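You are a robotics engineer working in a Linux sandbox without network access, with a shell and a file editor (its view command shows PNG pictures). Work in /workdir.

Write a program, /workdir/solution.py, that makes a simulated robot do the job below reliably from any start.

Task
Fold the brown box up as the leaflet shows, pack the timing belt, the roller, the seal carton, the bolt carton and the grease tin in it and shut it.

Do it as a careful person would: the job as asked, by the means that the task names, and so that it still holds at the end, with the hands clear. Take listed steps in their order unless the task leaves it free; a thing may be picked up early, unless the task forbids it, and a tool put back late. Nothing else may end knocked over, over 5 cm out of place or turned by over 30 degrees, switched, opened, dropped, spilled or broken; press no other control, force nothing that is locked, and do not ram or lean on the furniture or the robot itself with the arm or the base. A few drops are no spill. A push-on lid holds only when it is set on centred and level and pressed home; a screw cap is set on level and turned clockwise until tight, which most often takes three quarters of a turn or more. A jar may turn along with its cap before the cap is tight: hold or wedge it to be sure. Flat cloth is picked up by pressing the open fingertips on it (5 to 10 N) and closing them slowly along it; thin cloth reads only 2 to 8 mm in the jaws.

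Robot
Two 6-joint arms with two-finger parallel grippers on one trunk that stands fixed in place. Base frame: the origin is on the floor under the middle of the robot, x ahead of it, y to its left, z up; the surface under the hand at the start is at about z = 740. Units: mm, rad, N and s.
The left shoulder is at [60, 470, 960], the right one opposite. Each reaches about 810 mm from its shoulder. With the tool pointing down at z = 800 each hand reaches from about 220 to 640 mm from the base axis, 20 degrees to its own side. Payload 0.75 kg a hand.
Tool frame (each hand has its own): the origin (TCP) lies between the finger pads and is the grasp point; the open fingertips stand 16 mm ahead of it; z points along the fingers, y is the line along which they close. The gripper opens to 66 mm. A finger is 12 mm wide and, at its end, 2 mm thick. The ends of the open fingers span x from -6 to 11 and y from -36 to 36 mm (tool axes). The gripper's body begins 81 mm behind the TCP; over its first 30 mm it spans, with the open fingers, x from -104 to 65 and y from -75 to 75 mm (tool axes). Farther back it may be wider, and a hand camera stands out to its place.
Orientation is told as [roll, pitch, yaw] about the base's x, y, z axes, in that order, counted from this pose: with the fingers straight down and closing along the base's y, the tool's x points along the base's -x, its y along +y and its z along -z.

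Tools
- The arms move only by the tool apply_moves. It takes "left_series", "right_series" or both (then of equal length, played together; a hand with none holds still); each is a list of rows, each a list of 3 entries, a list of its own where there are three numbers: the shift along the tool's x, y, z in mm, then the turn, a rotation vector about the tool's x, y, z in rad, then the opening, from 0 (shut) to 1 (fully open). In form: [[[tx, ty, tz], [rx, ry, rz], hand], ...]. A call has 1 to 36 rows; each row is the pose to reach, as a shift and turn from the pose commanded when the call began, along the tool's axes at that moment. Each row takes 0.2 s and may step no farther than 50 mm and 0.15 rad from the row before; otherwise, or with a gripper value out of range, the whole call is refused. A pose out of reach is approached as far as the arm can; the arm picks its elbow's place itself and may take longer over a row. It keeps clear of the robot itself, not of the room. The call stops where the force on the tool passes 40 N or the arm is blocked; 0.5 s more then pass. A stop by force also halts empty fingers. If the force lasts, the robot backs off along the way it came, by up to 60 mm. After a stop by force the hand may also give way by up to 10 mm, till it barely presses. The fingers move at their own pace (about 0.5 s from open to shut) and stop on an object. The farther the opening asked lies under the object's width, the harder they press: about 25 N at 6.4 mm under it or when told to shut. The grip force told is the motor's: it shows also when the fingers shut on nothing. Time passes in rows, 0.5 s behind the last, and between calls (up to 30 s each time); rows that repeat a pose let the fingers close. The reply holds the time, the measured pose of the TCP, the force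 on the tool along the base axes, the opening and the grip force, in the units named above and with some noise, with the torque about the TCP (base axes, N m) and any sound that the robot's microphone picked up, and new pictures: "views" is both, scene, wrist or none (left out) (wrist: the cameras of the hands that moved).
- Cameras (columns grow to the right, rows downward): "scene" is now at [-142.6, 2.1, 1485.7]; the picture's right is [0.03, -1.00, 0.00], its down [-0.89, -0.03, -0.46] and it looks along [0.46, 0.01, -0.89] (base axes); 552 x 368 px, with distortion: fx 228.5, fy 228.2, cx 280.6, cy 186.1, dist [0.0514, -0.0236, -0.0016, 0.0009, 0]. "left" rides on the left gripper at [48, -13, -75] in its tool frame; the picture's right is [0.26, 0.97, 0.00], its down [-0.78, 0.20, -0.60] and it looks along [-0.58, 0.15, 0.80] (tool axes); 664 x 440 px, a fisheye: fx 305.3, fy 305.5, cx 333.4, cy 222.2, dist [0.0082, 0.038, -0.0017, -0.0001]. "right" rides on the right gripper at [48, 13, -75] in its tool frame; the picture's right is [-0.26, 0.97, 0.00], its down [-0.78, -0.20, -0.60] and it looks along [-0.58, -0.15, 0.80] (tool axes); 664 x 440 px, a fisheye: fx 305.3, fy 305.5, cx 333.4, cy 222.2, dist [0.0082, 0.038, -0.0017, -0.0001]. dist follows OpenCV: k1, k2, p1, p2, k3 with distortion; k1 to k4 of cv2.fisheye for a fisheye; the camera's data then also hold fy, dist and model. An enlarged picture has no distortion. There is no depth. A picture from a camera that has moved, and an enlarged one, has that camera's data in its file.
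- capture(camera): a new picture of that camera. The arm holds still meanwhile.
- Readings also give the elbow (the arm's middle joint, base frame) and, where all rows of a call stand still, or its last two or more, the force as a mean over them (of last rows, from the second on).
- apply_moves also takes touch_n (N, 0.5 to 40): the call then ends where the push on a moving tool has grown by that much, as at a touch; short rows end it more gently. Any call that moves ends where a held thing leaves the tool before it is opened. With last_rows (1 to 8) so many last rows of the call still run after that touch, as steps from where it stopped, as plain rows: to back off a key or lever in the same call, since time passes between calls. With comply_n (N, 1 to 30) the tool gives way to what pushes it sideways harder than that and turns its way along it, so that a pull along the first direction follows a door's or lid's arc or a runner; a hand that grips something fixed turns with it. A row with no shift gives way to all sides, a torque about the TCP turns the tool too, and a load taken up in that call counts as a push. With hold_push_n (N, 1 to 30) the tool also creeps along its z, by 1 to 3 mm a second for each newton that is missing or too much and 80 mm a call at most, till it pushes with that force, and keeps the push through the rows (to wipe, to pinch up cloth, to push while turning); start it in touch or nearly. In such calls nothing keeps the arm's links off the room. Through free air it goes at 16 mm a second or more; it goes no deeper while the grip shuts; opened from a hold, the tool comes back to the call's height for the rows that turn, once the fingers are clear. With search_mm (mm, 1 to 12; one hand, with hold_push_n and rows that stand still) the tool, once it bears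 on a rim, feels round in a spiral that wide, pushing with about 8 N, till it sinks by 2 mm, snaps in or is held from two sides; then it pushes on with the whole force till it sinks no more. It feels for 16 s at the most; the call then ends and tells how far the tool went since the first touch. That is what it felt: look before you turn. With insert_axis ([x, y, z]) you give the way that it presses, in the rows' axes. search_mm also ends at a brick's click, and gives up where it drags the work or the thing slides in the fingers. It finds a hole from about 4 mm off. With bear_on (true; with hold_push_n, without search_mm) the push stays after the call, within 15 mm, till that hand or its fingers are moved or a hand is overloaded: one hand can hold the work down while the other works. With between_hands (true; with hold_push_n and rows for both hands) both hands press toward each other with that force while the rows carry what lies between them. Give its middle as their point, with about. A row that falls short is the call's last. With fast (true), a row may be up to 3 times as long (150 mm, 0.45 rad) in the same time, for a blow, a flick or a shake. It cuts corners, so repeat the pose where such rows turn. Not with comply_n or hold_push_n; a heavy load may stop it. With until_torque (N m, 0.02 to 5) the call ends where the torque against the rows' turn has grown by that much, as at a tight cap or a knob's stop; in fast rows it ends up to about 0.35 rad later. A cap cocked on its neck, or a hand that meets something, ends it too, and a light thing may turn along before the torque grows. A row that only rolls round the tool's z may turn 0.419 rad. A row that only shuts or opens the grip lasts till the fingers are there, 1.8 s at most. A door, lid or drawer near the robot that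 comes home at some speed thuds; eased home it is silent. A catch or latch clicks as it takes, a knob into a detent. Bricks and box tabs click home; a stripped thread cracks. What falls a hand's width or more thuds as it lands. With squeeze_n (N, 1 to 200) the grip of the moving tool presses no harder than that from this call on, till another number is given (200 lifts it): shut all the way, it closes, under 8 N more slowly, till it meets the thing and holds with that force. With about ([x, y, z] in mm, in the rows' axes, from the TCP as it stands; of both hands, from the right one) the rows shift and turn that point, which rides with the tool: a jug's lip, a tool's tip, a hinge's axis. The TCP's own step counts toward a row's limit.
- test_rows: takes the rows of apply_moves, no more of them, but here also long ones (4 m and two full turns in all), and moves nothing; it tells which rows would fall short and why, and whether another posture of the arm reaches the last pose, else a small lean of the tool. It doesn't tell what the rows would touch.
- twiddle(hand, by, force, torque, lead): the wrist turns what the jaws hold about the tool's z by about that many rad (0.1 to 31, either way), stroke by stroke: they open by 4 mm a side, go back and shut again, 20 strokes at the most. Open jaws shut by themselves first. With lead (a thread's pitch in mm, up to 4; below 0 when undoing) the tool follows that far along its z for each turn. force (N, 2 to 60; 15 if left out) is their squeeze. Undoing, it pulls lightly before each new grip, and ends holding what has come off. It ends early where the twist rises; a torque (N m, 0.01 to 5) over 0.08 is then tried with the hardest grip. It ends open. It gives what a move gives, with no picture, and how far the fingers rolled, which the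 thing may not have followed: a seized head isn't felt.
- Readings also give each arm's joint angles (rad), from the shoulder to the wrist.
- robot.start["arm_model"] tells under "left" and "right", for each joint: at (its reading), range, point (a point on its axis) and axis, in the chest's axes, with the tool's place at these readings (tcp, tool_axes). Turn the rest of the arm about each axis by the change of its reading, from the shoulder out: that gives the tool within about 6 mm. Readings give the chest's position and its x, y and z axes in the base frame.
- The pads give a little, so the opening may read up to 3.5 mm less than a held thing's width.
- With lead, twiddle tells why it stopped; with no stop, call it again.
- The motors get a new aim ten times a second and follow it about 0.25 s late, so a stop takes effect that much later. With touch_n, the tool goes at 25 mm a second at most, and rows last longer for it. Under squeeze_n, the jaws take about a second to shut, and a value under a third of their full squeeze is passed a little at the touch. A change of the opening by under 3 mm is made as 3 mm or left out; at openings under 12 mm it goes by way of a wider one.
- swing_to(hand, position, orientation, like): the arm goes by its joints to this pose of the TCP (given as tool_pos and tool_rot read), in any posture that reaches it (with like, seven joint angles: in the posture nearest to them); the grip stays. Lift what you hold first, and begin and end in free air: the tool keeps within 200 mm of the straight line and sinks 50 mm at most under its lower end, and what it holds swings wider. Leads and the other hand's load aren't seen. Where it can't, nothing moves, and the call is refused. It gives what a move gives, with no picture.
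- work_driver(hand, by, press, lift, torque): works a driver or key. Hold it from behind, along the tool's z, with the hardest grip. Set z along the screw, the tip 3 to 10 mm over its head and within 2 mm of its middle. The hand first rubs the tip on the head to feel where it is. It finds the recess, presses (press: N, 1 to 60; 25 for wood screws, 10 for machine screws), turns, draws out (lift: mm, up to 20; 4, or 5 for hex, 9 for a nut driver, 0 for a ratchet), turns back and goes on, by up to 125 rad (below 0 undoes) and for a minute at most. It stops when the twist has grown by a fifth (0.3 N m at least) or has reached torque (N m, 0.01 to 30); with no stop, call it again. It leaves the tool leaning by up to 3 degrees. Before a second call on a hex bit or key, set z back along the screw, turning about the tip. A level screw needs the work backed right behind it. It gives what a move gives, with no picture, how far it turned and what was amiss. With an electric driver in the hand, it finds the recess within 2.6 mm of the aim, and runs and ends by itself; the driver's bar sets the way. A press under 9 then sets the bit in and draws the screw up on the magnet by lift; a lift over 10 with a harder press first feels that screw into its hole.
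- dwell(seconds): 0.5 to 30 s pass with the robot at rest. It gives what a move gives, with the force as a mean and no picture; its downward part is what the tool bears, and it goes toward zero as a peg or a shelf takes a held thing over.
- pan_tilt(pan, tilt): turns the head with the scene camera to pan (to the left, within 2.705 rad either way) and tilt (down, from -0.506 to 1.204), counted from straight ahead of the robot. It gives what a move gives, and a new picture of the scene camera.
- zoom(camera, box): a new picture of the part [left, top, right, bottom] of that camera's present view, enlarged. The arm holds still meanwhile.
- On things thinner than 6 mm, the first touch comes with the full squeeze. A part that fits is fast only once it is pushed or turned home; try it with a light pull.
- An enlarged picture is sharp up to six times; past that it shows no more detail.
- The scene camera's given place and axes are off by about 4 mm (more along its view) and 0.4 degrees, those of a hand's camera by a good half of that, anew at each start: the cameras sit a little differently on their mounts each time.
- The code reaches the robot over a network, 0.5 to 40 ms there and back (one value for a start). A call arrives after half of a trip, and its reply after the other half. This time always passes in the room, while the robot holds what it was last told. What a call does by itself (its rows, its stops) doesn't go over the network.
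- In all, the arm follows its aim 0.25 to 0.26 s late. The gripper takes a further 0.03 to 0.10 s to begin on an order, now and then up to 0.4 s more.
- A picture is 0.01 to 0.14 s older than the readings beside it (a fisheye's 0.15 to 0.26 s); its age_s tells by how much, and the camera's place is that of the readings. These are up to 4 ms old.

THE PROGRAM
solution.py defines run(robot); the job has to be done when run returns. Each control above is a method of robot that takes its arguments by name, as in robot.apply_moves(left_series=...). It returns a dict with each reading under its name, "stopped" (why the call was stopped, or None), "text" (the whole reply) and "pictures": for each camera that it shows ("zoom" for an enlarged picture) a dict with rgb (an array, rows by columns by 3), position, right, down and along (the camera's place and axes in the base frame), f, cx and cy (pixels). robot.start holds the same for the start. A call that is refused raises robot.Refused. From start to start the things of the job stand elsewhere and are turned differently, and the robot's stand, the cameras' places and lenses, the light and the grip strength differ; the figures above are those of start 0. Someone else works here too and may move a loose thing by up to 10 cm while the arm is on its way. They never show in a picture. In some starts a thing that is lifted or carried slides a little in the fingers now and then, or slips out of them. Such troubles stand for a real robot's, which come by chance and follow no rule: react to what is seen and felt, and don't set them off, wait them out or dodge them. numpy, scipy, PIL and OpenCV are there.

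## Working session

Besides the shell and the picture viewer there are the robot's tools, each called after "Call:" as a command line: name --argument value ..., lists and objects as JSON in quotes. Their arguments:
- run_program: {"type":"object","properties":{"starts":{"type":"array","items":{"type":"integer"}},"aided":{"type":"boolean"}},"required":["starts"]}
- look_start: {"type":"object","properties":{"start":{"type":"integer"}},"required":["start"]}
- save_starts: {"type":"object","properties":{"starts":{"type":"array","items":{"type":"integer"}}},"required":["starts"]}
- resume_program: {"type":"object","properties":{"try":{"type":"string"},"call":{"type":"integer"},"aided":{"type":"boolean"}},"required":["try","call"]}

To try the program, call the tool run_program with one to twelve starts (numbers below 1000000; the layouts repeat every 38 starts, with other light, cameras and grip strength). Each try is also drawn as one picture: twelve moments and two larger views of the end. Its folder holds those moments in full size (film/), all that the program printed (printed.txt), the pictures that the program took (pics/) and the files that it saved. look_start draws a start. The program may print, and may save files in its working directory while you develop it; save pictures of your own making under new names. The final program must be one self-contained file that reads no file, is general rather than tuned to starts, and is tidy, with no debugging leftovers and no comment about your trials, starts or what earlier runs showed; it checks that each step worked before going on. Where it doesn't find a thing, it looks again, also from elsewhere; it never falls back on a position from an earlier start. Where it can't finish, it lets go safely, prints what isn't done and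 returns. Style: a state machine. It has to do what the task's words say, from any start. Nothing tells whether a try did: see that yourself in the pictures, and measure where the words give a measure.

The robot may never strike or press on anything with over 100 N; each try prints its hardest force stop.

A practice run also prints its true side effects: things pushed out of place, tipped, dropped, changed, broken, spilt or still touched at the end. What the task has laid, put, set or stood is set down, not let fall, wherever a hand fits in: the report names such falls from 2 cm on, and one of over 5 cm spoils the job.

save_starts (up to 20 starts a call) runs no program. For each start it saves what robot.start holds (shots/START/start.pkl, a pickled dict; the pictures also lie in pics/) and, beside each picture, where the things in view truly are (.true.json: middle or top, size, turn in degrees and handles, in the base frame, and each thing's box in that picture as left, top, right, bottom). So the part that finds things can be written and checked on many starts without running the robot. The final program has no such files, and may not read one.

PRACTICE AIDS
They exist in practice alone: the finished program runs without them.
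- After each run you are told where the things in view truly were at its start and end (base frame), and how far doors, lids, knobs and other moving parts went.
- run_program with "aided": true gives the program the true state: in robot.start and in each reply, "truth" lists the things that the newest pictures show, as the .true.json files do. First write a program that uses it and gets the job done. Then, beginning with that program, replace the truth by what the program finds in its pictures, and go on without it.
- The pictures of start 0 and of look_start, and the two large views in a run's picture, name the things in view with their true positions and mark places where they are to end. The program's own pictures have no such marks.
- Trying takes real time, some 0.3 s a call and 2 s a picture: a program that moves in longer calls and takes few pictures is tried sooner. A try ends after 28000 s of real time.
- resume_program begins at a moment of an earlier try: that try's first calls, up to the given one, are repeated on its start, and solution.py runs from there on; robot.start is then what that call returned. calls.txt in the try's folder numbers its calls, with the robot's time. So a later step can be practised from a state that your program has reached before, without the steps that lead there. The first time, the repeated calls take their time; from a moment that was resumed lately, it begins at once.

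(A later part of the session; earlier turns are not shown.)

```bash
cd /workdir && sed -n 1,400p src/p5_skills.py
```

```text
# ------------------------------------------------------------------------------------------- using the hands

class Hands:
    """Moves that every step needs."""

    def __init__(self, body, bench):
        self.body, self.bench = body, bench
        self.left, self.right = body.arms

    def easiest(self, arm, options, ways, liking=lambda option: 0):
        """The option whose ways the arm takes with the most room to spare."""
        solids = self.bench.solids()
        ease, option = max(((arm.ease(ways(option), solids) + liking(option), option) for option in options),
                           key=lambda entry: entry[0])
        if ease < -0.5:
            raise Trouble(f'the {arm.name} hand cannot get to its work')
        return option

    def approach(self, arm, way, finger=0, height=70):
        """Go to a pose from straight above."""
        above = Way(np.r_[way.tip[:2], max(way.tip[2], TABLE + height)], way.axes, way.opening)
        arm.travel(above, self.bench.solids(box=True), finger)
        if way.tip[2] < above.tip[2]:
            arm.move(way, finger=finger)

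    def lift_off(self, arm, height=80, opening=None):
        """Stop pushing, then rise."""
        tip, opening = arm.tip(), arm.row.opening if opening is None else opening
        arm.move(Way(tip, arm.axes, opening), Way(np.r_[tip[:2], max(tip[2], TABLE + height)], arm.axes, opening),
                 squeeze_n=200)

    def park(self, *arms):
        for arm in arms or self.body.arms:
            rest = Way(np.array([280, -arm.sign * 500, 1020]), FINGERS_DOWN, OPEN)
            if np.linalg.norm(arm.tip() - rest.tip) > 30:
                arm.travel(rest, self.bench.solids(box=self.bench.box is not None))

    def withdraw(self, arm):
        """Let go of whatever the hand touches and back it out of the work."""
        opening = min(OPEN, arm.width + 12) if arm.width > 1.5 else 0
        arm.load = arm.load[:0]
        tip, back = arm.tip(), -arm.axes[:, 2]
        arm.row = arm.row._replace(opening=opening)
        for way_out in back / max(back[2], 0.5), UP:
            clear = tip + way_out * max(20, TABLE + 90 - tip[2])
            ways = [Way(tip, arm.axes, opening, rows=3), Way(clear, arm.axes, opening)]
            if all(arm.solve(way) is not None for way in ways):
                return arm.move(*ways, squeeze_n=200)
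        arm.wait(0.6, squeeze_n=200)

    def hold(self, arm, spot, closing, lean, opening, force):
        """Pin the blank to the table with both fingertips at this spot, the wrist leaning along Y."""
        box = self.bench.box
        way = Way(box.at(*spot, 4 + 5 * abs(np.sin(np.radians(lean)))), box.tool(closing, lean * EY), opening)
        self.approach(arm, way._replace(tip=way.tip + 10 * UP))
        arm.bear(way, force)
        if arm.tip()[2] > way.tip[2] + 8:
            raise Trouble(f'the {arm.name} hand came down on something')

    def peer(self, arm, y, *loose, height=90):
        """Measure the box with this hand's camera above its middle line. Notices if the box has moved away."""
        box = self.bench.box

        def ways(option):
            side, lean = option
            return [Way(box.at(0, y, height), box.tool(side * EX, -side * lean * EY), OPEN)]

        def near(option):
            q = arm.solve(ways(option)[0])
            return 0 if q is None else -0.1 * np.abs(q - arm.row.joints).max() + 0.002 * option[1]

        arm.travel(ways(self.easiest(arm, product((1, -1), (15, 0, -15)), ways, liking=near))[0],
                   self.bench.solids(box=True))
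        self.bench.look(*loose, arm=arm)
        if np.linalg.norm(self.bench.box.origin - box.origin) > 20:
            raise Trouble('the box has been moved')
        return self.bench.box.angles

    def drag(self, goal):
        """Slide the blank over the table with the fingertips of both hands, pulling harder until they are there."""
        box, holds = self.bench.box, {}
        poses = [box.changed(share * (goal.place - box.place)) for share in np.linspace(0, 1, 5)]
        for arm, y in (self.right, -25), (self.left, 235):
            def way(pose, option):
                x, closing, lean = option
                return Way(pose.at(x, y, 4), pose.tool(closing * EY, -lean * EX), OPEN)

            option = self.easiest(arm, product((-40, 0, 40), (1, -1), (0, 15)), lambda o: [way(box, o), way(goal, o)],
                                  liking=lambda o: -0.002 * (abs(o[0]) + o[2]))
            holds[arm] = [way(pose, option) for pose in poses]
            self.approach(arm, holds[arm][0]._replace(tip=holds[arm][0].tip + 10 * UP))
        self.body.play({arm: arm.line([ways[0]._replace(push=-12 * UP)], step=5) for arm, ways in holds.items()})
        if any(arm.tip()[2] > TABLE + 14 for arm in holds):
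            raise Trouble('a hand came down on something')
        tips = np.array([[way.tip for way in ways] for ways in holds.values()])
        tips[:, :, 2] = [[arm.tip()[2]] for arm in holds]
        shifts = tips[:, -1] - tips[:, 0]
        targets = shifts + [arm.tip() for arm in holds]

        def pulls(presses):
            return np.stack([sliding_pulls(pose, goal.place - box.place, hands, presses)
                             for pose, hands in zip(poses, tips.swapaxes(0, 1))], 1)

        def slip(presses):
            return (np.linalg.norm(pulls(presses), axis=2).mean(1) / presses).max() + 0.01 * presses.max()

        presses = min((np.array([press, 25 - press]) for press in range(7, 19)), key=slip)
        # A hand that lags while it pushes away from its shoulder digs in, so it presses less and gets a head start.
        away = np.array([[unit((arm.tip() - arm.shoulder) * (1, 1, 0))] for arm in holds])
        thrust = np.maximum(0, (pulls(presses) * away).sum(2, keepdims=True))
        presses, head_start = presses - 0.2 * thrust.mean((1, 2)), 0.15 * away * thrust
        rows, first = 2 + int(np.linalg.norm(shifts, axis=1).max() / 40), 0
        for friction in np.arange(0.45, 1.05, 0.08):
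            pushes = friction * pulls(presses) + head_start - presses[:, None, None] * UP
            self.body.play({arm: arm.line([Way(tip, way.axes, OPEN, push, rows)
                                           for tip, way, push in zip(tips[n], ways, pushes[n])][first:])
                            for n, (arm, ways) in enumerate(holds.items())})
            rows, first = 2, -1
            if ((targets - [arm.tip() for arm in holds]) * shifts).sum() < 1.5 * np.linalg.norm(shifts, axis=1).sum():
                break
        self.body.play({arm: arm.line([Way(arm.tip(), arm.axes, OPEN, -12 * UP, 2), Way(arm.tip(), arm.axes, OPEN, rows=3),
                                       Way(arm.tip() + 70 * UP, arm.axes, OPEN)]) for arm in holds})
        self.bench.move_box(goal.changed(angles=box.angles))


def sliding_pulls(box, motion, hands, presses):
    """The pulls at two hands that keep the blank sliding this way, for a coefficient of friction of 1."""
    feet = np.array([box.at(x, y, 0) for y in (-HALF_Y, HALF_Y, 140, 310) for x in (-HALF_X, HALF_X)])
    forces = np.array([unit(np.r_[motion[:2], 0] + np.cross(motion[2] * UP, foot - box.origin)) * load
                       for foot, load in zip(feet, np.repeat(presses / 4, 4))])
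    span = hands[1] - hands[0]
    couple = np.cross(np.cross(feet - hands.mean(0), forces).sum(0) * UP, span) / (span @ span)
    along = span * (forces.sum(0) @ span) / (span @ span)
    return (forces.sum(0) - along) / 2 + np.array([-couple, couple]) + np.outer(presses / presses.sum(), along)


# A flap that lies flat at first: a point on its crease, the way in from there, its length, the wrist's lean,
# the crease's stiffness in N m per rad, how far below the flap's edge the finger pushes, how far it is overfolded.
Flap = namedtuple('Flap', 'name hinge inward length lean stiffness depth overfold')


class Folding(Hands):
    """Ways of bending the card."""

    def finger_for(self, arm, ways):
        """Which finger (1 or -1) goes on the inner side; the camera is best on the hand's low side."""
        return self.easiest(arm, (1, -1), ways, liking=lambda inner: -0.01 * np.sign(ways(inner)[0].axes[2, 0]))

    def pinch(self, arm, flap, angle, vigour, inset=10, farthest=45):
        """Press one finger down inside the crease, push the other against the flap's edge and roll the edge up."""
        box = self.bench.box
        anchor, press = box.at(*(flap.hinge + inset * flap.inward)) + 4 * UP, -10 * UP

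        def edge(bend):
            c, s = heading(bend)
            return np.array([inset + flap.length * c + 1.5 * s, flap.length * s - 1.5 * c - 1.5])

        def way(inner, tilt, width, under=0):
            tilting = rotation(np.cross(UP, box.axes @ flap.inward) * np.radians(tilt))
            axes = tilting @ box.tool(inner * flap.inward, flap.lean)
            return Way(anchor - inner * axes[:, 1] * under / 2, axes, width - under, press)

        def middle(way, inner):
            return way._replace(tip=way.tip - inner * way.axes[:, 1] * way.opening / 2)

        inner = self.finger_for(arm, lambda side: [middle(way(side, tilt, 55), side) for tilt in (-2, 20, 45)])
        wide, heights = min(OPEN, inset + flap.length + 8), []
        self.approach(arm, Way(anchor + 12 * UP, way(inner, -6, wide).axes, wide), inner, height=60)
        for finger, probe in (-inner, way(inner, -6, wide)._replace(tip=anchor + 3.5 * UP)), (inner, way(inner, 1, wide)):
            arm.move(probe, probe._replace(rows=2), finger=inner, step=5)
            heights.append(arm.tip(finger)[2])
        level = np.degrees((heights[0] - heights[1]) / wide) - 1
        up_finger = edge(angle) @ heading(90 + level)
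        width = edge(angle) @ heading(level) - 0.087 * up_finger
        arm.move(way(inner, level, wide), way(inner, level, width + 1), finger=inner)
        press = (-13 if angle > 5 else -20) * UP + vigour * box.axes @ flap.inward
        arm.move(way(inner, level, width), way(inner, level, width - 3, 6), finger=inner, squeeze_n=vigour + 4)
        up_finger, stroke = up_finger if angle > 5 else -1, []
        for bend in np.arange(angle + 5, 150, 5):
            out, up = edge(bend)
            lifted = np.degrees(np.arctan2(up, out) - np.arcsin(up_finger / np.hypot(out, up)))
            if lifted <= farthest:
                tilt, reached = lifted, bend
                stroke.append(way(inner, tilt, edge(bend) @ heading(tilt) - 0.087 * up_finger - 3, 6))
        arm.move(*stroke, finger=inner)
        press = -12 * UP
        arm.move(way(inner, tilt, OPEN), finger=inner, squeeze_n=200)
        back = way(inner, tilt / 2, OPEN)
        arm.move(back, back._replace(push=ZERO), Way(anchor + 50 * UP, back.axes, OPEN), finger=inner)
        return max(angle, spring_back(reached))

    def sweep(self, arm, flap, start, top):
        """Push a flap that already stands up a little round its crease with one finger, as far as `top`."""
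        box = self.bench.box
        hinge, inward = box.at(*flap.hinge[:2], CARD / 2), box.axes @ flap.inward
        bent, bias = start / 0.68 + 15, np.zeros(3)

        def directions(angle):
            c, s = heading(angle)
            return UP * s - inward * c, UP * c + inward * s

        def way(inner, angle):
            along, normal = directions(angle)
            depth = max(np.interp(angle, (25, 70), (0, flap.depth)), min(start / 3, 6))
            tip = hinge + flap.length * along - 1.5 * normal - depth * directions(max(angle, 85))[0]
            force = 1000 * flap.stiffness * spring(angle, bent) / (flap.length - depth * (angle > 85))
            force += np.interp(angle, (133, 145, 160), (0, 5, 8)) * ('side' in flap.name)
            return Way(tip + bias, box.tool(inner * flap.inward, flap.lean), OPEN,
                       force * normal - along * np.interp(angle, (30, 65), (8, 0)))

        inner = self.finger_for(arm, lambda side: [
            way(side, angle)._replace(tip=way(side, angle).tip + 33 * inward) for angle in (start, 90, top)])
        first = way(inner, start)
        outside_flap = Way(first.tip - 9 * inward, first.axes, OPEN, rows=2)
        self.approach(arm, Way(outside_flap.tip + 8 * UP, first.axes, OPEN), -inner)
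        arm.move(outside_flap, first._replace(push=first.push / 2, rows=3), first._replace(rows=2), finger=-inner)
        angle = start
        for goal in (30, 60, 90, top - 30, top - 12, top - 4, top, top, top):
            if angle <= goal <= top:
                arm.move(*(way(inner, a) for a in np.linspace(angle, goal, int((goal - angle) / 6) + 2)[1:]), finger=-inner)
                angle = goal
                if angle >= 60 and np.linalg.norm(arm.force) < 18:
                    error, (along, normal) = way(inner, angle).tip - bias - arm.tip(-inner), directions(angle)
                    bias += 0.9 * normal * (error @ normal) + 0.3 * along * (error @ along) * (angle >= 90)
        arm.wait(2)
        rest, bent = max(start, spring_back(top)), max(bent, top)
        for goal in np.linspace(top, rest, 3)[1:]:
            bias *= 0.3
            arm.move(*(way(inner, a) for a in np.linspace(angle, goal, 6)[1:]), finger=-inner)
            angle = goal
        clear = way(inner, rest).tip - 12 * inward
        arm.move(Way(clear, first.axes, OPEN), Way(clear + 50 * UP, first.axes, OPEN), finger=-inner)
        return rest

    def raise_flap(self, arm, flap, least, viewpoint, carried=()):
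        """Bend a flap until it rests at `least` or more. `carried` are creases that may bend along with it."""
        top, slips = flap.overfold, 0
        for rounds_left in reversed(range(8)):
            angle = self.peer(arm, viewpoint, flap.name, *carried)[flap.name]
            if angle >= least:
                return
            if not rounds_left:
                break
            if angle < 4:
                lean, vigour = ((1, 10), (1.5, 13), (0, 13))[slips % 3]
                angle, slips = self.pinch(arm, flap._replace(lean=lean * flap.lean), 0, vigour), slips + 1
            elif angle < 24:
                angle = self.pinch(arm, flap, angle, 10)
            else:
                angle, top = self.sweep(arm, flap, angle, top), min(top + 3, flap.overfold + 8)
            self.bench.expect(**{flap.name: angle}, **dict.fromkeys(carried, -36 * (angle > 80)))
        raise Trouble(f'the {flap.name} does not stay up')

    def turn_ear(self, arm, side, row, start, top):
        """Push an ear (at X = side, Y = row, each 1 or -1) in round its upright crease with one finger."""
        box, finger, bias, bent = self.bench.box, -side * row, np.zeros(3), start / 0.68 + 15
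        root = box.at(side * 103, row * EAR_Y, 17)

        def directions(angle):
            c, s = heading(angle)
            return box.axes @ (-side * s, row * c, 0), box.axes @ (-side * c, -row * s, 0)

        def way(angle, lean):
            (along, normal), (c, s) = directions(angle), heading(angle)
            behind, below = 1.5 + 4.2 * abs(s) + 2 * max(0, -c), np.interp(angle, (40, 140), (0, 4))
            tip = root + 45 * along - behind * normal - below * UP
            return Way(tip + bias, box.tool(-row * EX, row * lean * EY), OPEN, normal * 130 * spring(angle, bent) / 45)

        def between_fingers(lean):
            return [way(a, lean)._replace(tip=way(a, lean).tip - side * 33 * box.axes[:, 0]) for a in (start, 60, top)]

        lean = self.easiest(arm, (27, 35, 42, 48), between_fingers, liking=lambda lean: -0.015 * lean)
        beside = Way(way(start, lean).tip - 20 * directions(start)[1], way(start, lean).axes, OPEN)
        self.approach(arm, beside, finger)
        bias += beside.tip - arm.tip(finger)
        angle = start - 4
        arm.move(way(angle, lean), finger=finger)
        for goal in (0, 30, 70, 90, top - 38, top - 18, top - 6, top):
            if goal > angle:
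                arm.move(*(way(a, lean) for a in np.linspace(angle, goal, int((goal - angle) / 9) + 2)[1:]), finger=finger)
                angle, (along, normal), error = goal, directions(goal), way(goal, lean).tip - bias - arm.tip(finger)
                if error @ normal > 24:
                    raise Trouble('an ear is stuck')
                # An ear that stays far behind has caught on the floor with its foot; rising, the finger frees it.
                bias += 6 * UP if error @ normal > 10 else 0.8 * error - 0.5 * along * (error @ along)
        arm.wait(2)
        rest, bent = spring_back(top), top
        for goal in (top - 25, rest - 13):
            bias *= 0.3
            arm.move(*(way(a, lean) for a in np.linspace(angle, goal, 5)[1:]), finger=finger)
            angle = goal
        arm.move(Way(way(angle, lean).tip - 65 * beside.axes[:, 2], beside.axes, OPEN), finger=finger)
        return rest

    def roll_front(self, arm, x):
        """Lift the inner wall's edge and roll the front wall up and over the ears."""
        box, bias = self.bench.box, np.zeros(3)
        start = np.array([box.angles[name] for name in FRONT])

        def way(angles, lean, opening, depth, force, forward):
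            turns = np.cumsum(np.maximum(angles, start))
            end = (-HALF_Y, 1.5) + (heading(turns).T * (-1, 1)).T @ (WALL, WALL_TOP, INNER_WALL)
            normal = heading(turns[2])[::-1]
            back = heading(max(turns[2], 113 - lean) if turns[2] < 100 else turns[2]) * (-1, 1)
            y, z = end - 1.5 * normal - depth * back - (np.interp(turns[2], (150, 200), (2, 0)), 0)
            return Way(box.at(x, y, max(z, 3)) + bias, box.tool(EY, -lean * EY), opening,
                       box.axes @ np.r_[0, force * normal + (forward, 0)])

        stages = [stage for stage in FRONT_ROLL if sum(stage[0]) > start.sum() - 15]
        first = way(start, *stages[0][1:3], 9, 0, 0)
        behind = np.r_[0, -heading(start.sum())[::-1]] if start.sum() > 60 else -EY
        self.approach(arm, Way(first.tip + 12 * box.axes @ behind, first.axes, first.opening), 1, height=60)
        arm.move(first, finger=1, step=8)
        for *stage, trim in stages:
            arm.move(way(*stage), finger=1, step=8, turn=0.06)
            error = way(*stage).tip - arm.tip(1)
            bias += trim * (error - bias) if trim >= 0 else (2 - error[2]) * UP

    def shove_front(self, arm, x):
        """Stand a front wall that has sprung back upright again: one finger pushes it, the other bears on the inner wall."""
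        box = self.bench.box
        behind = Way(box.at(x, -140, 26), box.tool(EY, -30 * EY), OPEN)
        self.approach(arm, behind, -1)
        upright = behind._replace(tip=box.at(x, -96, 38), push=4 * box.axes[:, 1])
        arm.move(upright, upright._replace(axes=box.tool(EY), opening=42), finger=-1, step=6, turn=0.06)

    def lock_front(self, arm, x, thumb):
        """Squeeze both walls together and stroke them down, while the other hand presses on their top."""
        box = self.bench.box

        def way(y, z, opening, pull=0, press=0, rows=None):
            return Way(box.at(x, y, z), box.tool(EY), opening, -box.axes @ (0, pull, press), rows)

        arm.move(way(-85, 20, 28), way(-85, 8, 28))
        for pull in (0, 8, 16, 24):
            if arm.width > 11:
                arm.move(way(-84.5, 13 if pull else 8, 0, pull, rows=4))
                arm.wait(1)
        if not 7 < arm.width < 12:
            raise Trouble('the inner wall did not come down')
        arm.move(way(-88, 12, 0, rows=2), way(-88, 12, 16, rows=4), way(-88, 22, 16, rows=4))
        arm.move(way(-88, 22, 0, rows=1), way(-88, 22, 0, rows=5), squeeze_n=15)
        self.lift_off(thumb)
        top = thumb.descend(Way(box.at(-65, -87, 50), box.tool(EX, 43 * EY - 8 * EX), 0), (27, 17, 10))
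        thumb.move(top._replace(push=-4 * UP, rows=3))
        for force, z in (16, 17), (23, 12), (29, 7):
            self.body.play({thumb: thumb.line([top._replace(push=-force * box.axes @ (0, 0.25, 1), rows=5)]),
                            arm: arm.line([way(-88, z, 0, press=12, rows=5)])})
        thumb.move(top._replace(rows=3), top._replace(tip=top.tip + box.axes @ (0, 30, 30)))
        arm.move(way(-88, 7, 0, press=5), way(-88, 7, 16, rows=4))
        self.lift_off(arm, opening=30)

    def seat_front(self):
        """Press the locked double wall right home with the shut fingertips of both hands."""
        box, tops = self.bench.box, {}
        for arm, lean in (self.right, -30 * EY), (self.left, 43 * EY - 8 * EX):
            top = Way(box.at(55 * arm.sign, -87, 50), box.tool(-arm.sign * EX, lean), 0)
            self.approach(arm, top._replace(tip=top.tip + 30 * UP))
            tops[arm] = arm.descend(top, (27, 17, 10))
        pushes = dict.fromkeys(tops, 4.0)
        for _ in range(5):
            self.body.play({arm: arm.line([top._replace(push=-pushes[arm] * UP, rows=5)]) for arm, top in tops.items()})
            pushes = {arm: min(30, push + np.clip(31 - arm.force[2], 0, 8)) for arm, push in pushes.items()}
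        self.body.play({arm: arm.line([top._replace(rows=4), top._replace(tip=top.tip + 40 * UP)])
                        for arm, top in tops.items()})

    def spread(self, arm, side):
        """Take hold of a side wall, press the box down on the table and draw the wall out to make room for its wing."""
        box = self.bench.box

        def ways(closing):
            return [Way(box.at(side * HALF_X, -35, 32), box.tool(closing * EX, -28 * EY), 22)]

        way = ways(self.easiest(arm, (1, -1), ways))[0]
        self.approach(arm, way._replace(tip=way.tip + 40 * UP))
        way = arm.descend(way, (30, 20, 8))
        outward = Way(way.tip, rotation(0.1 * side * box.axes[:, 1]) @ way.axes, 0, box.axes @ (5 * side, 0, -12), 4)
        arm.move(way, way._replace(opening=0, rows=7), way._replace(opening=0, push=-12 * UP), outward, squeeze_n=15)
        if not 1 < arm.width < 5:
            raise Trouble('the side wall is not in the fingers')
        self.withdraw(arm)

    def lift_lid(self, arm):
        """Take the lid by its near wing and bend it up, so that a finger fits under it."""
        box = self.bench.box
        start = box.angles['back wall'] + box.angles['lid']

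        def way(bend, opening=0):
            return Way(box.at(-WING_X, *lid_point(0.56 * bend, 0.44 * bend, 125, 20.5)), box.tool(-EX, -0.25 * bend * EY),
                       opening, UP * (bend > start))

        self.approach(arm, way(start, 26))
        arm.move(way(start)._replace(rows=7), squeeze_n=12)
        arm.move(*map(way, np.linspace(start, 82, 12)[1:]))
        arm.wait(1)
        arm.move(*(way(bend)._replace(push=ZERO) for bend in (70, 58, 47, 37)))
        self.lift_off(arm, 200, 26)

    def peg(self, back, lid, along, lean, force=0):
        """The shut fingertips behind the lid, this far along it; their flank bears on its edge while it is low."""
```

```bash
cd /workdir && sed -n 401,760p src/p5_skills.py
```

```text
        box, flank = self.bench.box, 102 - lean
        point = lid_point(back, lid, along, -6)
        if flank > back + lid:
            point = lid_point(back, lid, LID, -6) - (LID - along) * heading(flank)
        return Way(box.at(0, *point), box.tool(-EX, lean * EY), 0, box.axes @ np.r_[0, force * heading(back + lid + 90)])

    def swing_lid(self, arm, stages):
        """Push the lid up and over from behind, through those of these stages that lie ahead of it."""
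        box = self.bench.box
        back, lid = box.angles['back wall'], box.angles['lid']
        ahead = [stage for stage in stages if sum(stage[:2]) > back + lid + 5] or stages[-1:]
        first = self.peg(back, lid, *ahead[0][2:4])
        behind = box.axes @ np.r_[0, heading(max(0, back + lid - 90))]
        arm.travel(Way(first.tip + 50 * behind, first.axes, 0), self.bench.solids(box=True))
        arm.move(first, step=15)
        for way in (self.peg(*stage) for stage in ahead):
            arm.move(way, step=15)
            if np.linalg.norm(arm.tip() - way.tip) > 14:
                raise Trouble('the lid is stuck')
        arm.wait(4)
        self.bench.expect(back_wall=90, lid=stages[-1][1])

    def tuck_flap(self, arm, backstop):
        """With one finger on the lid and one on the flap, bend the flap in and steer it down behind the front wall."""
        box, opening, bias = self.bench.box, 48, np.zeros(3)

        def on_flap(lid, flap, radius=28):
            return lid_point(90, lid, LID, 0) + radius * heading(90 + lid + flap) + 2 * heading(lid + flap)

        def way(lid, front, forward=0, down=1):
            along = [lid_point(90, lid, s, -2.5) for s in np.arange(100, LID, 0.25)]
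            rear = min(along, key=lambda p: abs(np.linalg.norm(p - front) - opening) + 1000 * (p[0] < front[0]))
            lean = np.degrees(np.arctan2(*(rear - front)[::-1]))
            return Way(box.at(0, *rear) + bias, box.tool(EY, -lean * EY), opening, box.axes @ (0, forward, -down))

        first = way(72, on_flap(72, min(48, box.angles['flap'] - 6)))
        arm.travel(Way(first.tip + 60 * UP, first.axes, opening), self.bench.solids(box=True), 1)
        bias += arm.descend(first._replace(push=ZERO), (45, 30, 15), 1).tip - first.tip
        arm.move(first._replace(tip=first.tip + bias), finger=1, step=5)

        stop = Way(box.at(0, 106, 38), box.tool(-EX, 45 * EY), 0)
        backstop.move(Way(backstop.tip() + 10 * UP, stop.axes, 0), stop._replace(tip=stop.tip + 45 * UP))
        stop = backstop.descend(stop, (30, 15))
        backstop.move(stop, Way(stop.tip - 8.5 * box.axes[:, 1], stop.axes, 0, -2 * box.axes[:, 1], 4))

        def gets_to(lid, front, forward=0, down=1):
            rows = arm.line([way(lid, front, forward, down)], 1, step=5, turn=0.04)
            counter = Way(stop.tip - 8.5 * box.axes[:, 1], stop.axes, 0, -(2 + forward) * box.axes[:, 1], len(rows))
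            self.body.play({arm: rows, backstop: backstop.line([counter])})
            error = way(lid, front).tip - bias - arm.tip(1)
            if error[2] > -5:
                bias[:] += 0.4 * error
            return error[2] > -5

        for flap, forward in (60, 1), (80, 3), (104, 4.5):
            gets_to(72, on_flap(72, flap), forward)
        for farther in (0, 3, 6, 9):
            gets_to(76, on_flap(76, 104, 27) + (farther, 0), 5 + farther / 3)
            if gets_to(80, (farther - 78, 58), 5.5 + farther / 3) and gets_to(83, (-84, 58), 1):
                break
        else:
            raise Trouble('the flap does not go in behind the front wall')
        for stage in (87, (-89, 56), 0, 2), (90, (-89, 52), 0, 4), (90, (-89, 52), 0, 6):
            gets_to(*stage)
        arm.shift(80 * UP)
        backstop.move(Way(backstop.tip() + box.axes @ (0, 30, 10), stop.axes, 0), step=5)
        self.bench.expect(back_wall=90, lid=90, flap=90)


# The front wall's, its top's and the inner wall's angles; the wrist's lean; the opening; how far behind the edge
# the finger pushes; the push on the card and the push toward the box; the share of the error that is taken up.
FRONT_ROLL = (
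    ((10, 12, 10), 46, 0, 8, 1, 2, 0),
    ((24, 15, 22), 46, 0, 8, 2, 2, 0.7),
    ((45, 17, 24), 44, 20, 12, 3, 0, 0),
    ((60, 20, 25), 42, 50, 14, 3, 0, 0.7),
    ((70, 26, 27), 40, 66, 14, 3, 0, 0.7),
    ((75, 36, 33), 35, 66, 14, 3, 0, 0.7),
    ((78, 50, 44), 28, 66, 13, 4, 0, 0),
    ((80, 64, 54), 17, 58, 11, 5, 0, 0),
    ((83, 75, 63), 10, 44, 10, 5, 0, -1),
    ((86, 84, 73), 5, 27, 10, 4, 2, -1),
    ((90, 90, 90), 0, 5, 12, 0, 3, 0),
)
# The back wall's and the lid's angles, how far along the lid the fingertips are, the wrist's lean, the push.
LID_UP = ((28, 10, 150, 48, 1), (47, 13, 150, 48, 1), (62, 14, 150, 48, 1), (76, 14, 140, 48, 1), (90, 12, 130, 45, 1))
LID_OVER = (*LID_UP, (90, 35, 120, 42, 1), (90, 48, 115, 42, 1), (90, 58, 100, 44, 1), (90, 70, 70, 48, 2))


def lid_point(back, lid, along, inside):
    """Y and height of a point `along` the lid from its crease and `inside` it."""
    return (HALF_Y, 1.5) + WALL * heading(back) + along * heading(back + lid) + inside * heading(back + lid + 90)


# How an item is held: the angle between the closing line and the item's length, and the lean about that line.
Grip = namedtuple('Grip', 'across lean')
# What folding needs free, as corners in the box frame: the blank with room for fingers, and for the front roll.
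ELBOW_ROOM = (((-178, -215), (178, 330)), ((-110, 0), (110, 385)), ((0, -350), (90, 0)))
BLANK = (((-155, -150), (155, 310)), ((-105, -200), (105, 358)))


def intrudes(item, box, areas, margin=0):
    flat = np.array([box.local(np.r_[point, TABLE])[:2] for point in (*item.outline(), item.foot[:2])])
    return any(((flat + margin > low) & (flat - margin < high)).all(1).any() for low, high in areas)


class Carrying(Hands):
    """Picking the items up and setting them down."""

    def __init__(self, body, bench):
        super().__init__(body, bench)
        self.misses = []     # the hand's axes in the grips and tugs that have failed in a row

    def failed(self, way):
        """How many of the failed tries were made with the hand turned about this way."""
        return sum(np.trace(way.axes.T @ axes) > 2.6 for axes in self.misses)

    @staticmethod
    def grasp(item, grip, opening=OPEN):
        closing = np.r_[heading(np.degrees(item.turn) + grip.across), 0]
        axes = rotation(closing * np.radians(grip.lean)) @ tool_axes(closing)
        return Way(item.foot + 14 * UP - 4 * axes[:, 2] / axes[2, 2], axes, opening)

    def reach(self, arm, way):
        return arm.ease([way._replace(tip=way.tip + 80 * UP), way], Solids(self.bench.furniture))

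    def rate(self, arm, item, grip, spare, things, margin):
        """How well the arm gets at an item with this grip, opened this much wider: 1 is with ease, 0 only just."""
        way = self.grasp(item, grip, item.size[1] + spare)
        ease = self.reach(arm, way)
        if ease > 0:
            hand = arm.spheres(arm.solve(way), way.opening)
            ease += min(0, *(things.distance(hand + (0, 0, z, 0)) - margin for z in (0, 40, 80))) / 6
        return ease

    def plan(self, item, goals):
        """The best arm, grip and goal for taking an item to one of these goals, and their rating.

        A grip that has failed twice is marked down, so that the hand looks at the item and takes it from another side.
        """
        bench, best = self.bench, (0, None, None, None)
        walls = Solids(bench.box.solids()[1:])
        things = Solids([*bench.box.solids()[1:], *(other.solid() for other in bench.items.values() if other is not item)])
        ways_across = () if item.tipped else range(90, 450, {'round': 30, 'square': 90}.get(item.kind.shape, 180))
        for arm, across, lean in product(self.body.arms, ways_across, (0, 10, -10, 20, -20, 30, -30, 40, -40)):
            grip = Grip(across, lean)
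            cost = 0.005 * abs(lean) + 0.3 * max(0, self.failed(self.grasp(item, grip)) - 1)
            rating = self.rate(arm, item, grip, 14, things, 2 - 5 * bench.in_box(item)) if 1 - cost > best[0] else 0
            for rank, goal in goals(grip) if rating - cost > best[0] else ():
                both = min(rating, self.rate(arm, goal, grip, 8, walls, -2)) - cost - rank
                if both > best[0]:
                    best = both, arm, grip, goal
        return best

    def slot(self, item):
        """The item at its place in the box, or a little off it where other items crowd it."""
        box, kind = self.bench.box, item.kind
        turn = box.place[2] + np.pi / 2 * kind.closing[0]
        others = [other.outline() for other in self.bench.contents() if other is not item]
        fingers = np.array([(1, 1), (-1, 1), (-1, -1), (1, -1)]) * (8, kind.size[1] / 2 + 14) @ yaw(turn)[:2, :2].T

        def placed(shift):
            return Item(item.name, box.at(*np.add(kind.slot, shift), CARD), turn)

        def room(shift):
            there = placed(shift)
            return (min([7, self.bench.wall_gap(there) - 5] + [gap(there.outline(), other) for other in others])
                    + min([0] + [gap(fingers + there.foot[:2], other) for other in others]) - 0.3 * np.hypot(*shift))

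        return placed(max(product(range(-10, 11, 2), repeat=2), key=room))

    @staticmethod
    def either_way(goal):
        """A goal turned so that the fingers close across it, whichever way the item is held."""
        return lambda grip: [(0, Item(goal.name, goal.foot, goal.turn + np.radians(way - grip.across))) for way in (90, 270)]

    def free_spot(self, item, boxes):
        """Whether an item would stand on bare table there, clear of other items and of the box at all these places."""
        return (self.bench.on_table(item)
                and all(Solids([other.solid()]).distance(item.spheres()) > 35
                        for other in self.bench.items.values() if other.name != item.name)
                and not any(intrudes(item, box, BLANK, 12) for box in boxes)
                and not intrudes(item, boxes[-1], ELBOW_ROOM, 25))

    def parking(self, item, boxes):
        """The item at a few free places on its own side of the table, the handy ones first."""
        side = np.sign(item.foot[1] - boxes[-1].place[1])
        handy = (item.foot + 2 * np.array([400, side * 430, TABLE])) / 3
        feet = grid((260, 150 if side > 0 else -620), (700, 620 if side > 0 else -150), 20).reshape(-1, 3)
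        spots = []
        for foot in sorted(feet, key=lambda foot: np.linalg.norm(foot - handy)):
            if len(spots) < 12 and all(np.linalg.norm(foot - spot.foot) > 50 for spot in spots):
                turned = (Item(item.name, foot, turn) for turn in np.radians((0, 90, 180, 270)))
                spots += [spot for spot in turned if self.free_spot(spot, boxes)]
        return lambda grip: [(np.linalg.norm(spot.foot - handy) / 1000, spot) for spot in spots]

    def pick(self, arm, item, grip):
        """Look at the item once more from close by, take it and lift it. Returns where it was."""
        bench, way = self.bench, self.grasp(item, grip)
        arm.travel(way._replace(tip=way.tip + 75 * unit(UP - way.axes[:, 2])), bench.solids(box=True))
        found = bench.spot(bench.wrist(arm), [item.name], item.foot[:2] - 110, item.foot[:2] + 110, keen=True)
        seen, period = bench.items[item.name], {'round': 1e-3, 'square': np.pi / 2}.get(item.kind.shape, np.pi)
        if not seen.tipped:
            seen.turn += period * round((item.turn - seen.turn) / period)
            if not found or np.linalg.norm(seen.foot - item.foot) > 15 or abs(seen.turn - item.turn) > 0.2:
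                doubted, bench.doubted = bench.doubted, item.foot
                if np.linalg.norm(doubted - item.foot) > 6:
                    raise Trouble(f'the {item.name} is not where it was')
                seen = bench.items[item.name] = item     # the head has seen it at this place twice
        way = self.grasp(seen, grip, item.size[1] + 14)
        if seen.tipped or self.reach(arm, way) < -1:
            self.park()
            self.tug(seen, [bench.box])
            raise Trouble(f'the {item.name} ' + ('had tipped over' if seen.tipped else 'lay out of reach'))
        way = arm.descend(way, (45, 30, 18, 6))
        arm.move(way, way._replace(opening=0, rows=4), squeeze_n=200)
        if not -7 < arm.width - item.size[1] < 4:
            raise Trouble(f'the {item.name} is not in the fingers')
        place, axes = arm.forward(arm.row.joints)[:2]
        arm.load = np.c_[(seen.spheres()[:, :3] - place) @ axes, seen.spheres()[:, 3]]
        del bench.items[item.name]
        return seen

    def set_down(self, arm, goal, grip, height):
        """Carry the held item to its goal, lower it till it bears and let go."""
        way = self.grasp(goal, grip, 0)
        arm.travel(way._replace(tip=way.tip + height * UP), self.bench.solids(box=True), margin=min(15, height / 2))
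        if not -7 < arm.width - goal.size[1] < 6:
            arm.load = arm.load[:0]
            raise Trouble(f'the {goal.name} slipped out of the fingers')
        way = arm.descend(way, np.arange(height - 10, 3, -14))
        arm.move(way._replace(push=-3 * UP, rows=4))
        self.bench.items[goal.name], arm.load = goal, arm.load[:0]
        way = way._replace(opening=min(OPEN, arm.width + 9))
        arm.move(way._replace(rows=4), way._replace(tip=way.tip + 75 * UP))

    def carry(self, item, arm, grip, goal):
        """Take an item to its goal; if that fails with the item still held, put it back."""
        self.misses.append(self.grasp(item, grip).axes)
        source = self.pick(arm, item, grip)
        height = 72 if self.bench.in_box(source) or self.bench.in_box(goal) else 44
        try:
            arm.shift(height * UP)
            self.set_down(arm, goal, grip, height)
        except Trouble:
            if len(arm.load) and arm.width > item.size[1] - 7:
                arm.shift(max(0, TABLE + 90 - arm.tip()[2]) * UP)
                self.set_down(arm, source, grip, height)
            raise
        self.misses.clear()

    def tug_step(self, arm, item, boxes):
        """A short straight way for an item toward open table within easy reach."""
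        bench = self.bench
        others = [other.solid() for other in bench.items.values() if other is not item]
        things = Solids([*bench.furniture, *bench.box.solids(), *others])

        def room(step):
            return things.distance(item.moved(step + 8 * UP).spheres())

        def merit(step):
            there = item.moved(step)
            return (200 * bench.on_table(there) + 60 * self.free_spot(there, boxes) + 2 * min(room(step), 30)
                    - abs(np.linalg.norm((there.foot - arm.shoulder)[:2]) - 430))

        sideways = np.degrees(item.turn) + np.array([90, 270])
        ways = product(sideways, [45]) if item.tipped else product(range(0, 360, 15), (25, 50, 90))
        steps = [length * np.r_[heading(way), 0] for way, length in ways]
        steps = [step for step in steps if (item.foot + step)[0] > max(bench.edge, 225) + 25
                 and all(room(share * step) > min(0, room(ZERO)) - 1 - 8 * item.tipped for share in (0.15, 0.4, 0.7, 1))]
        if not steps:
            raise Trouble(f'the {item.name} cannot be reached')
        return max(steps, key=merit)

    def tug(self, item, boxes):
        """Draw an item that can't be gripped to a better place: hooked from behind, or else by its top.

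        Drawn sideways by its top, an item that stands on its edge lies down.
        """
        bench, arm = self.bench, self.left if item.foot[1] > boxes[-1].place[1] else self.right
        step, opening = self.tug_step(arm, item, boxes), 0 if item.tipped else 20
        margins = (Solids(bench.box.solids()), 6), (Solids(OWN_BODY), 25)     # what a hook keeps clear of
        inward = unit((arm.shoulder - item.foot) * (1, 1, 0))
        behind = unit(step) * (22 + 1 / np.abs(2 * unit(step) @ yaw(item.turn) / item.size).max())
        hands = [(sign * np.cross(UP, toward), lean, toward) for toward in (yaw(swing) @ inward for swing in (0, -0.6, 0.6))
                 for sign in (1, -1) for lean in (0, 20, 35, 43, 50)]
        hands += [(sign * axis, 0, inward) for sign in (1, -1) for axis in bench.box.axes.T[:2]]

        def ways(option):
            (closing, lean, toward), hooked = option
            tip = item.foot + (item.size[2] + 5 * np.sin(np.radians(lean))) * UP - hooked * (behind + 13 * UP)
            start = Way(tip, tool_axes(closing, lean * toward), opening)
            return [start, start._replace(tip=tip + step + 10 * hooked * unit(step))]

        def liking(option):
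            (_, lean, toward), hooked = option
            poses = [arm.spheres(q, opening) for q in map(arm.solve, ways(option)) if q is not None]
            crowding = min([0] + [things.distance(pose) - room * hooked for pose in poses for things, room in margins]) / 3
            spent = 0.4 * (self.failed(ways(option)[0]) + hooked * len(self.misses))
            return hooked - 0.005 * lean + toward @ inward - 1 + crowding - spent

        del bench.items[item.name]
        option = self.easiest(arm, product(hands, [0] if item.tipped else [1, 0]), ways, liking)
        (start, end), hooked = ways(option), option[1]
        self.misses.append(start.axes)
        self.approach(arm, start._replace(tip=start.tip + 45 * UP))
        bias, press = arm.descend(start, (38, 22 if hooked else 10)).tip - start.tip, 6 * (hooked - 1) * UP
        arm.move(start._replace(tip=start.tip + bias, push=press),
                 end._replace(tip=end.tip + bias, push=2 * unit(step) + press), step=6)
        self.lift_off(arm)
        bench.items[item.name] = item.moved(step)
        self.misses.clear()

    def locate(self, name):
        """Find an item afresh: from the head, else with the hands' cameras from several places."""
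        bench = self.bench
        if not bench.find_items([name], keen=True):
            return bench.items[name]
        for arm, (x, y) in product(self.body.arms, ((330, 400), (520, 400), (330, 200), (500, 200), (380, 60), (450, 60))):
            way = Way(np.array([x, -arm.sign * y, TABLE + 170]), tool_axes(EY, -20 * EX), OPEN)
            way = way._replace(axes=tool_axes(-EY, 5 * EX)) if x < 400 else way
            if arm.ease([way], bench.solids(box=True)) > 0.3:
                arm.travel(way, bench.solids(box=True))
                found = bench.spot(bench.wrist(arm), [name], keen=True)
                self.park(arm)
                if found:
                    return bench.items[name]
        bench.items.pop(name, None)
        raise Trouble(f'the {name} cannot be found')

    def put_aside(self, item, boxes):
        rating, *how = self.plan(item, self.parking(item, boxes))
        if rating > 0.1:
            self.carry(item, *how)
        else:
            self.tug(item, boxes)
        self.park()
```

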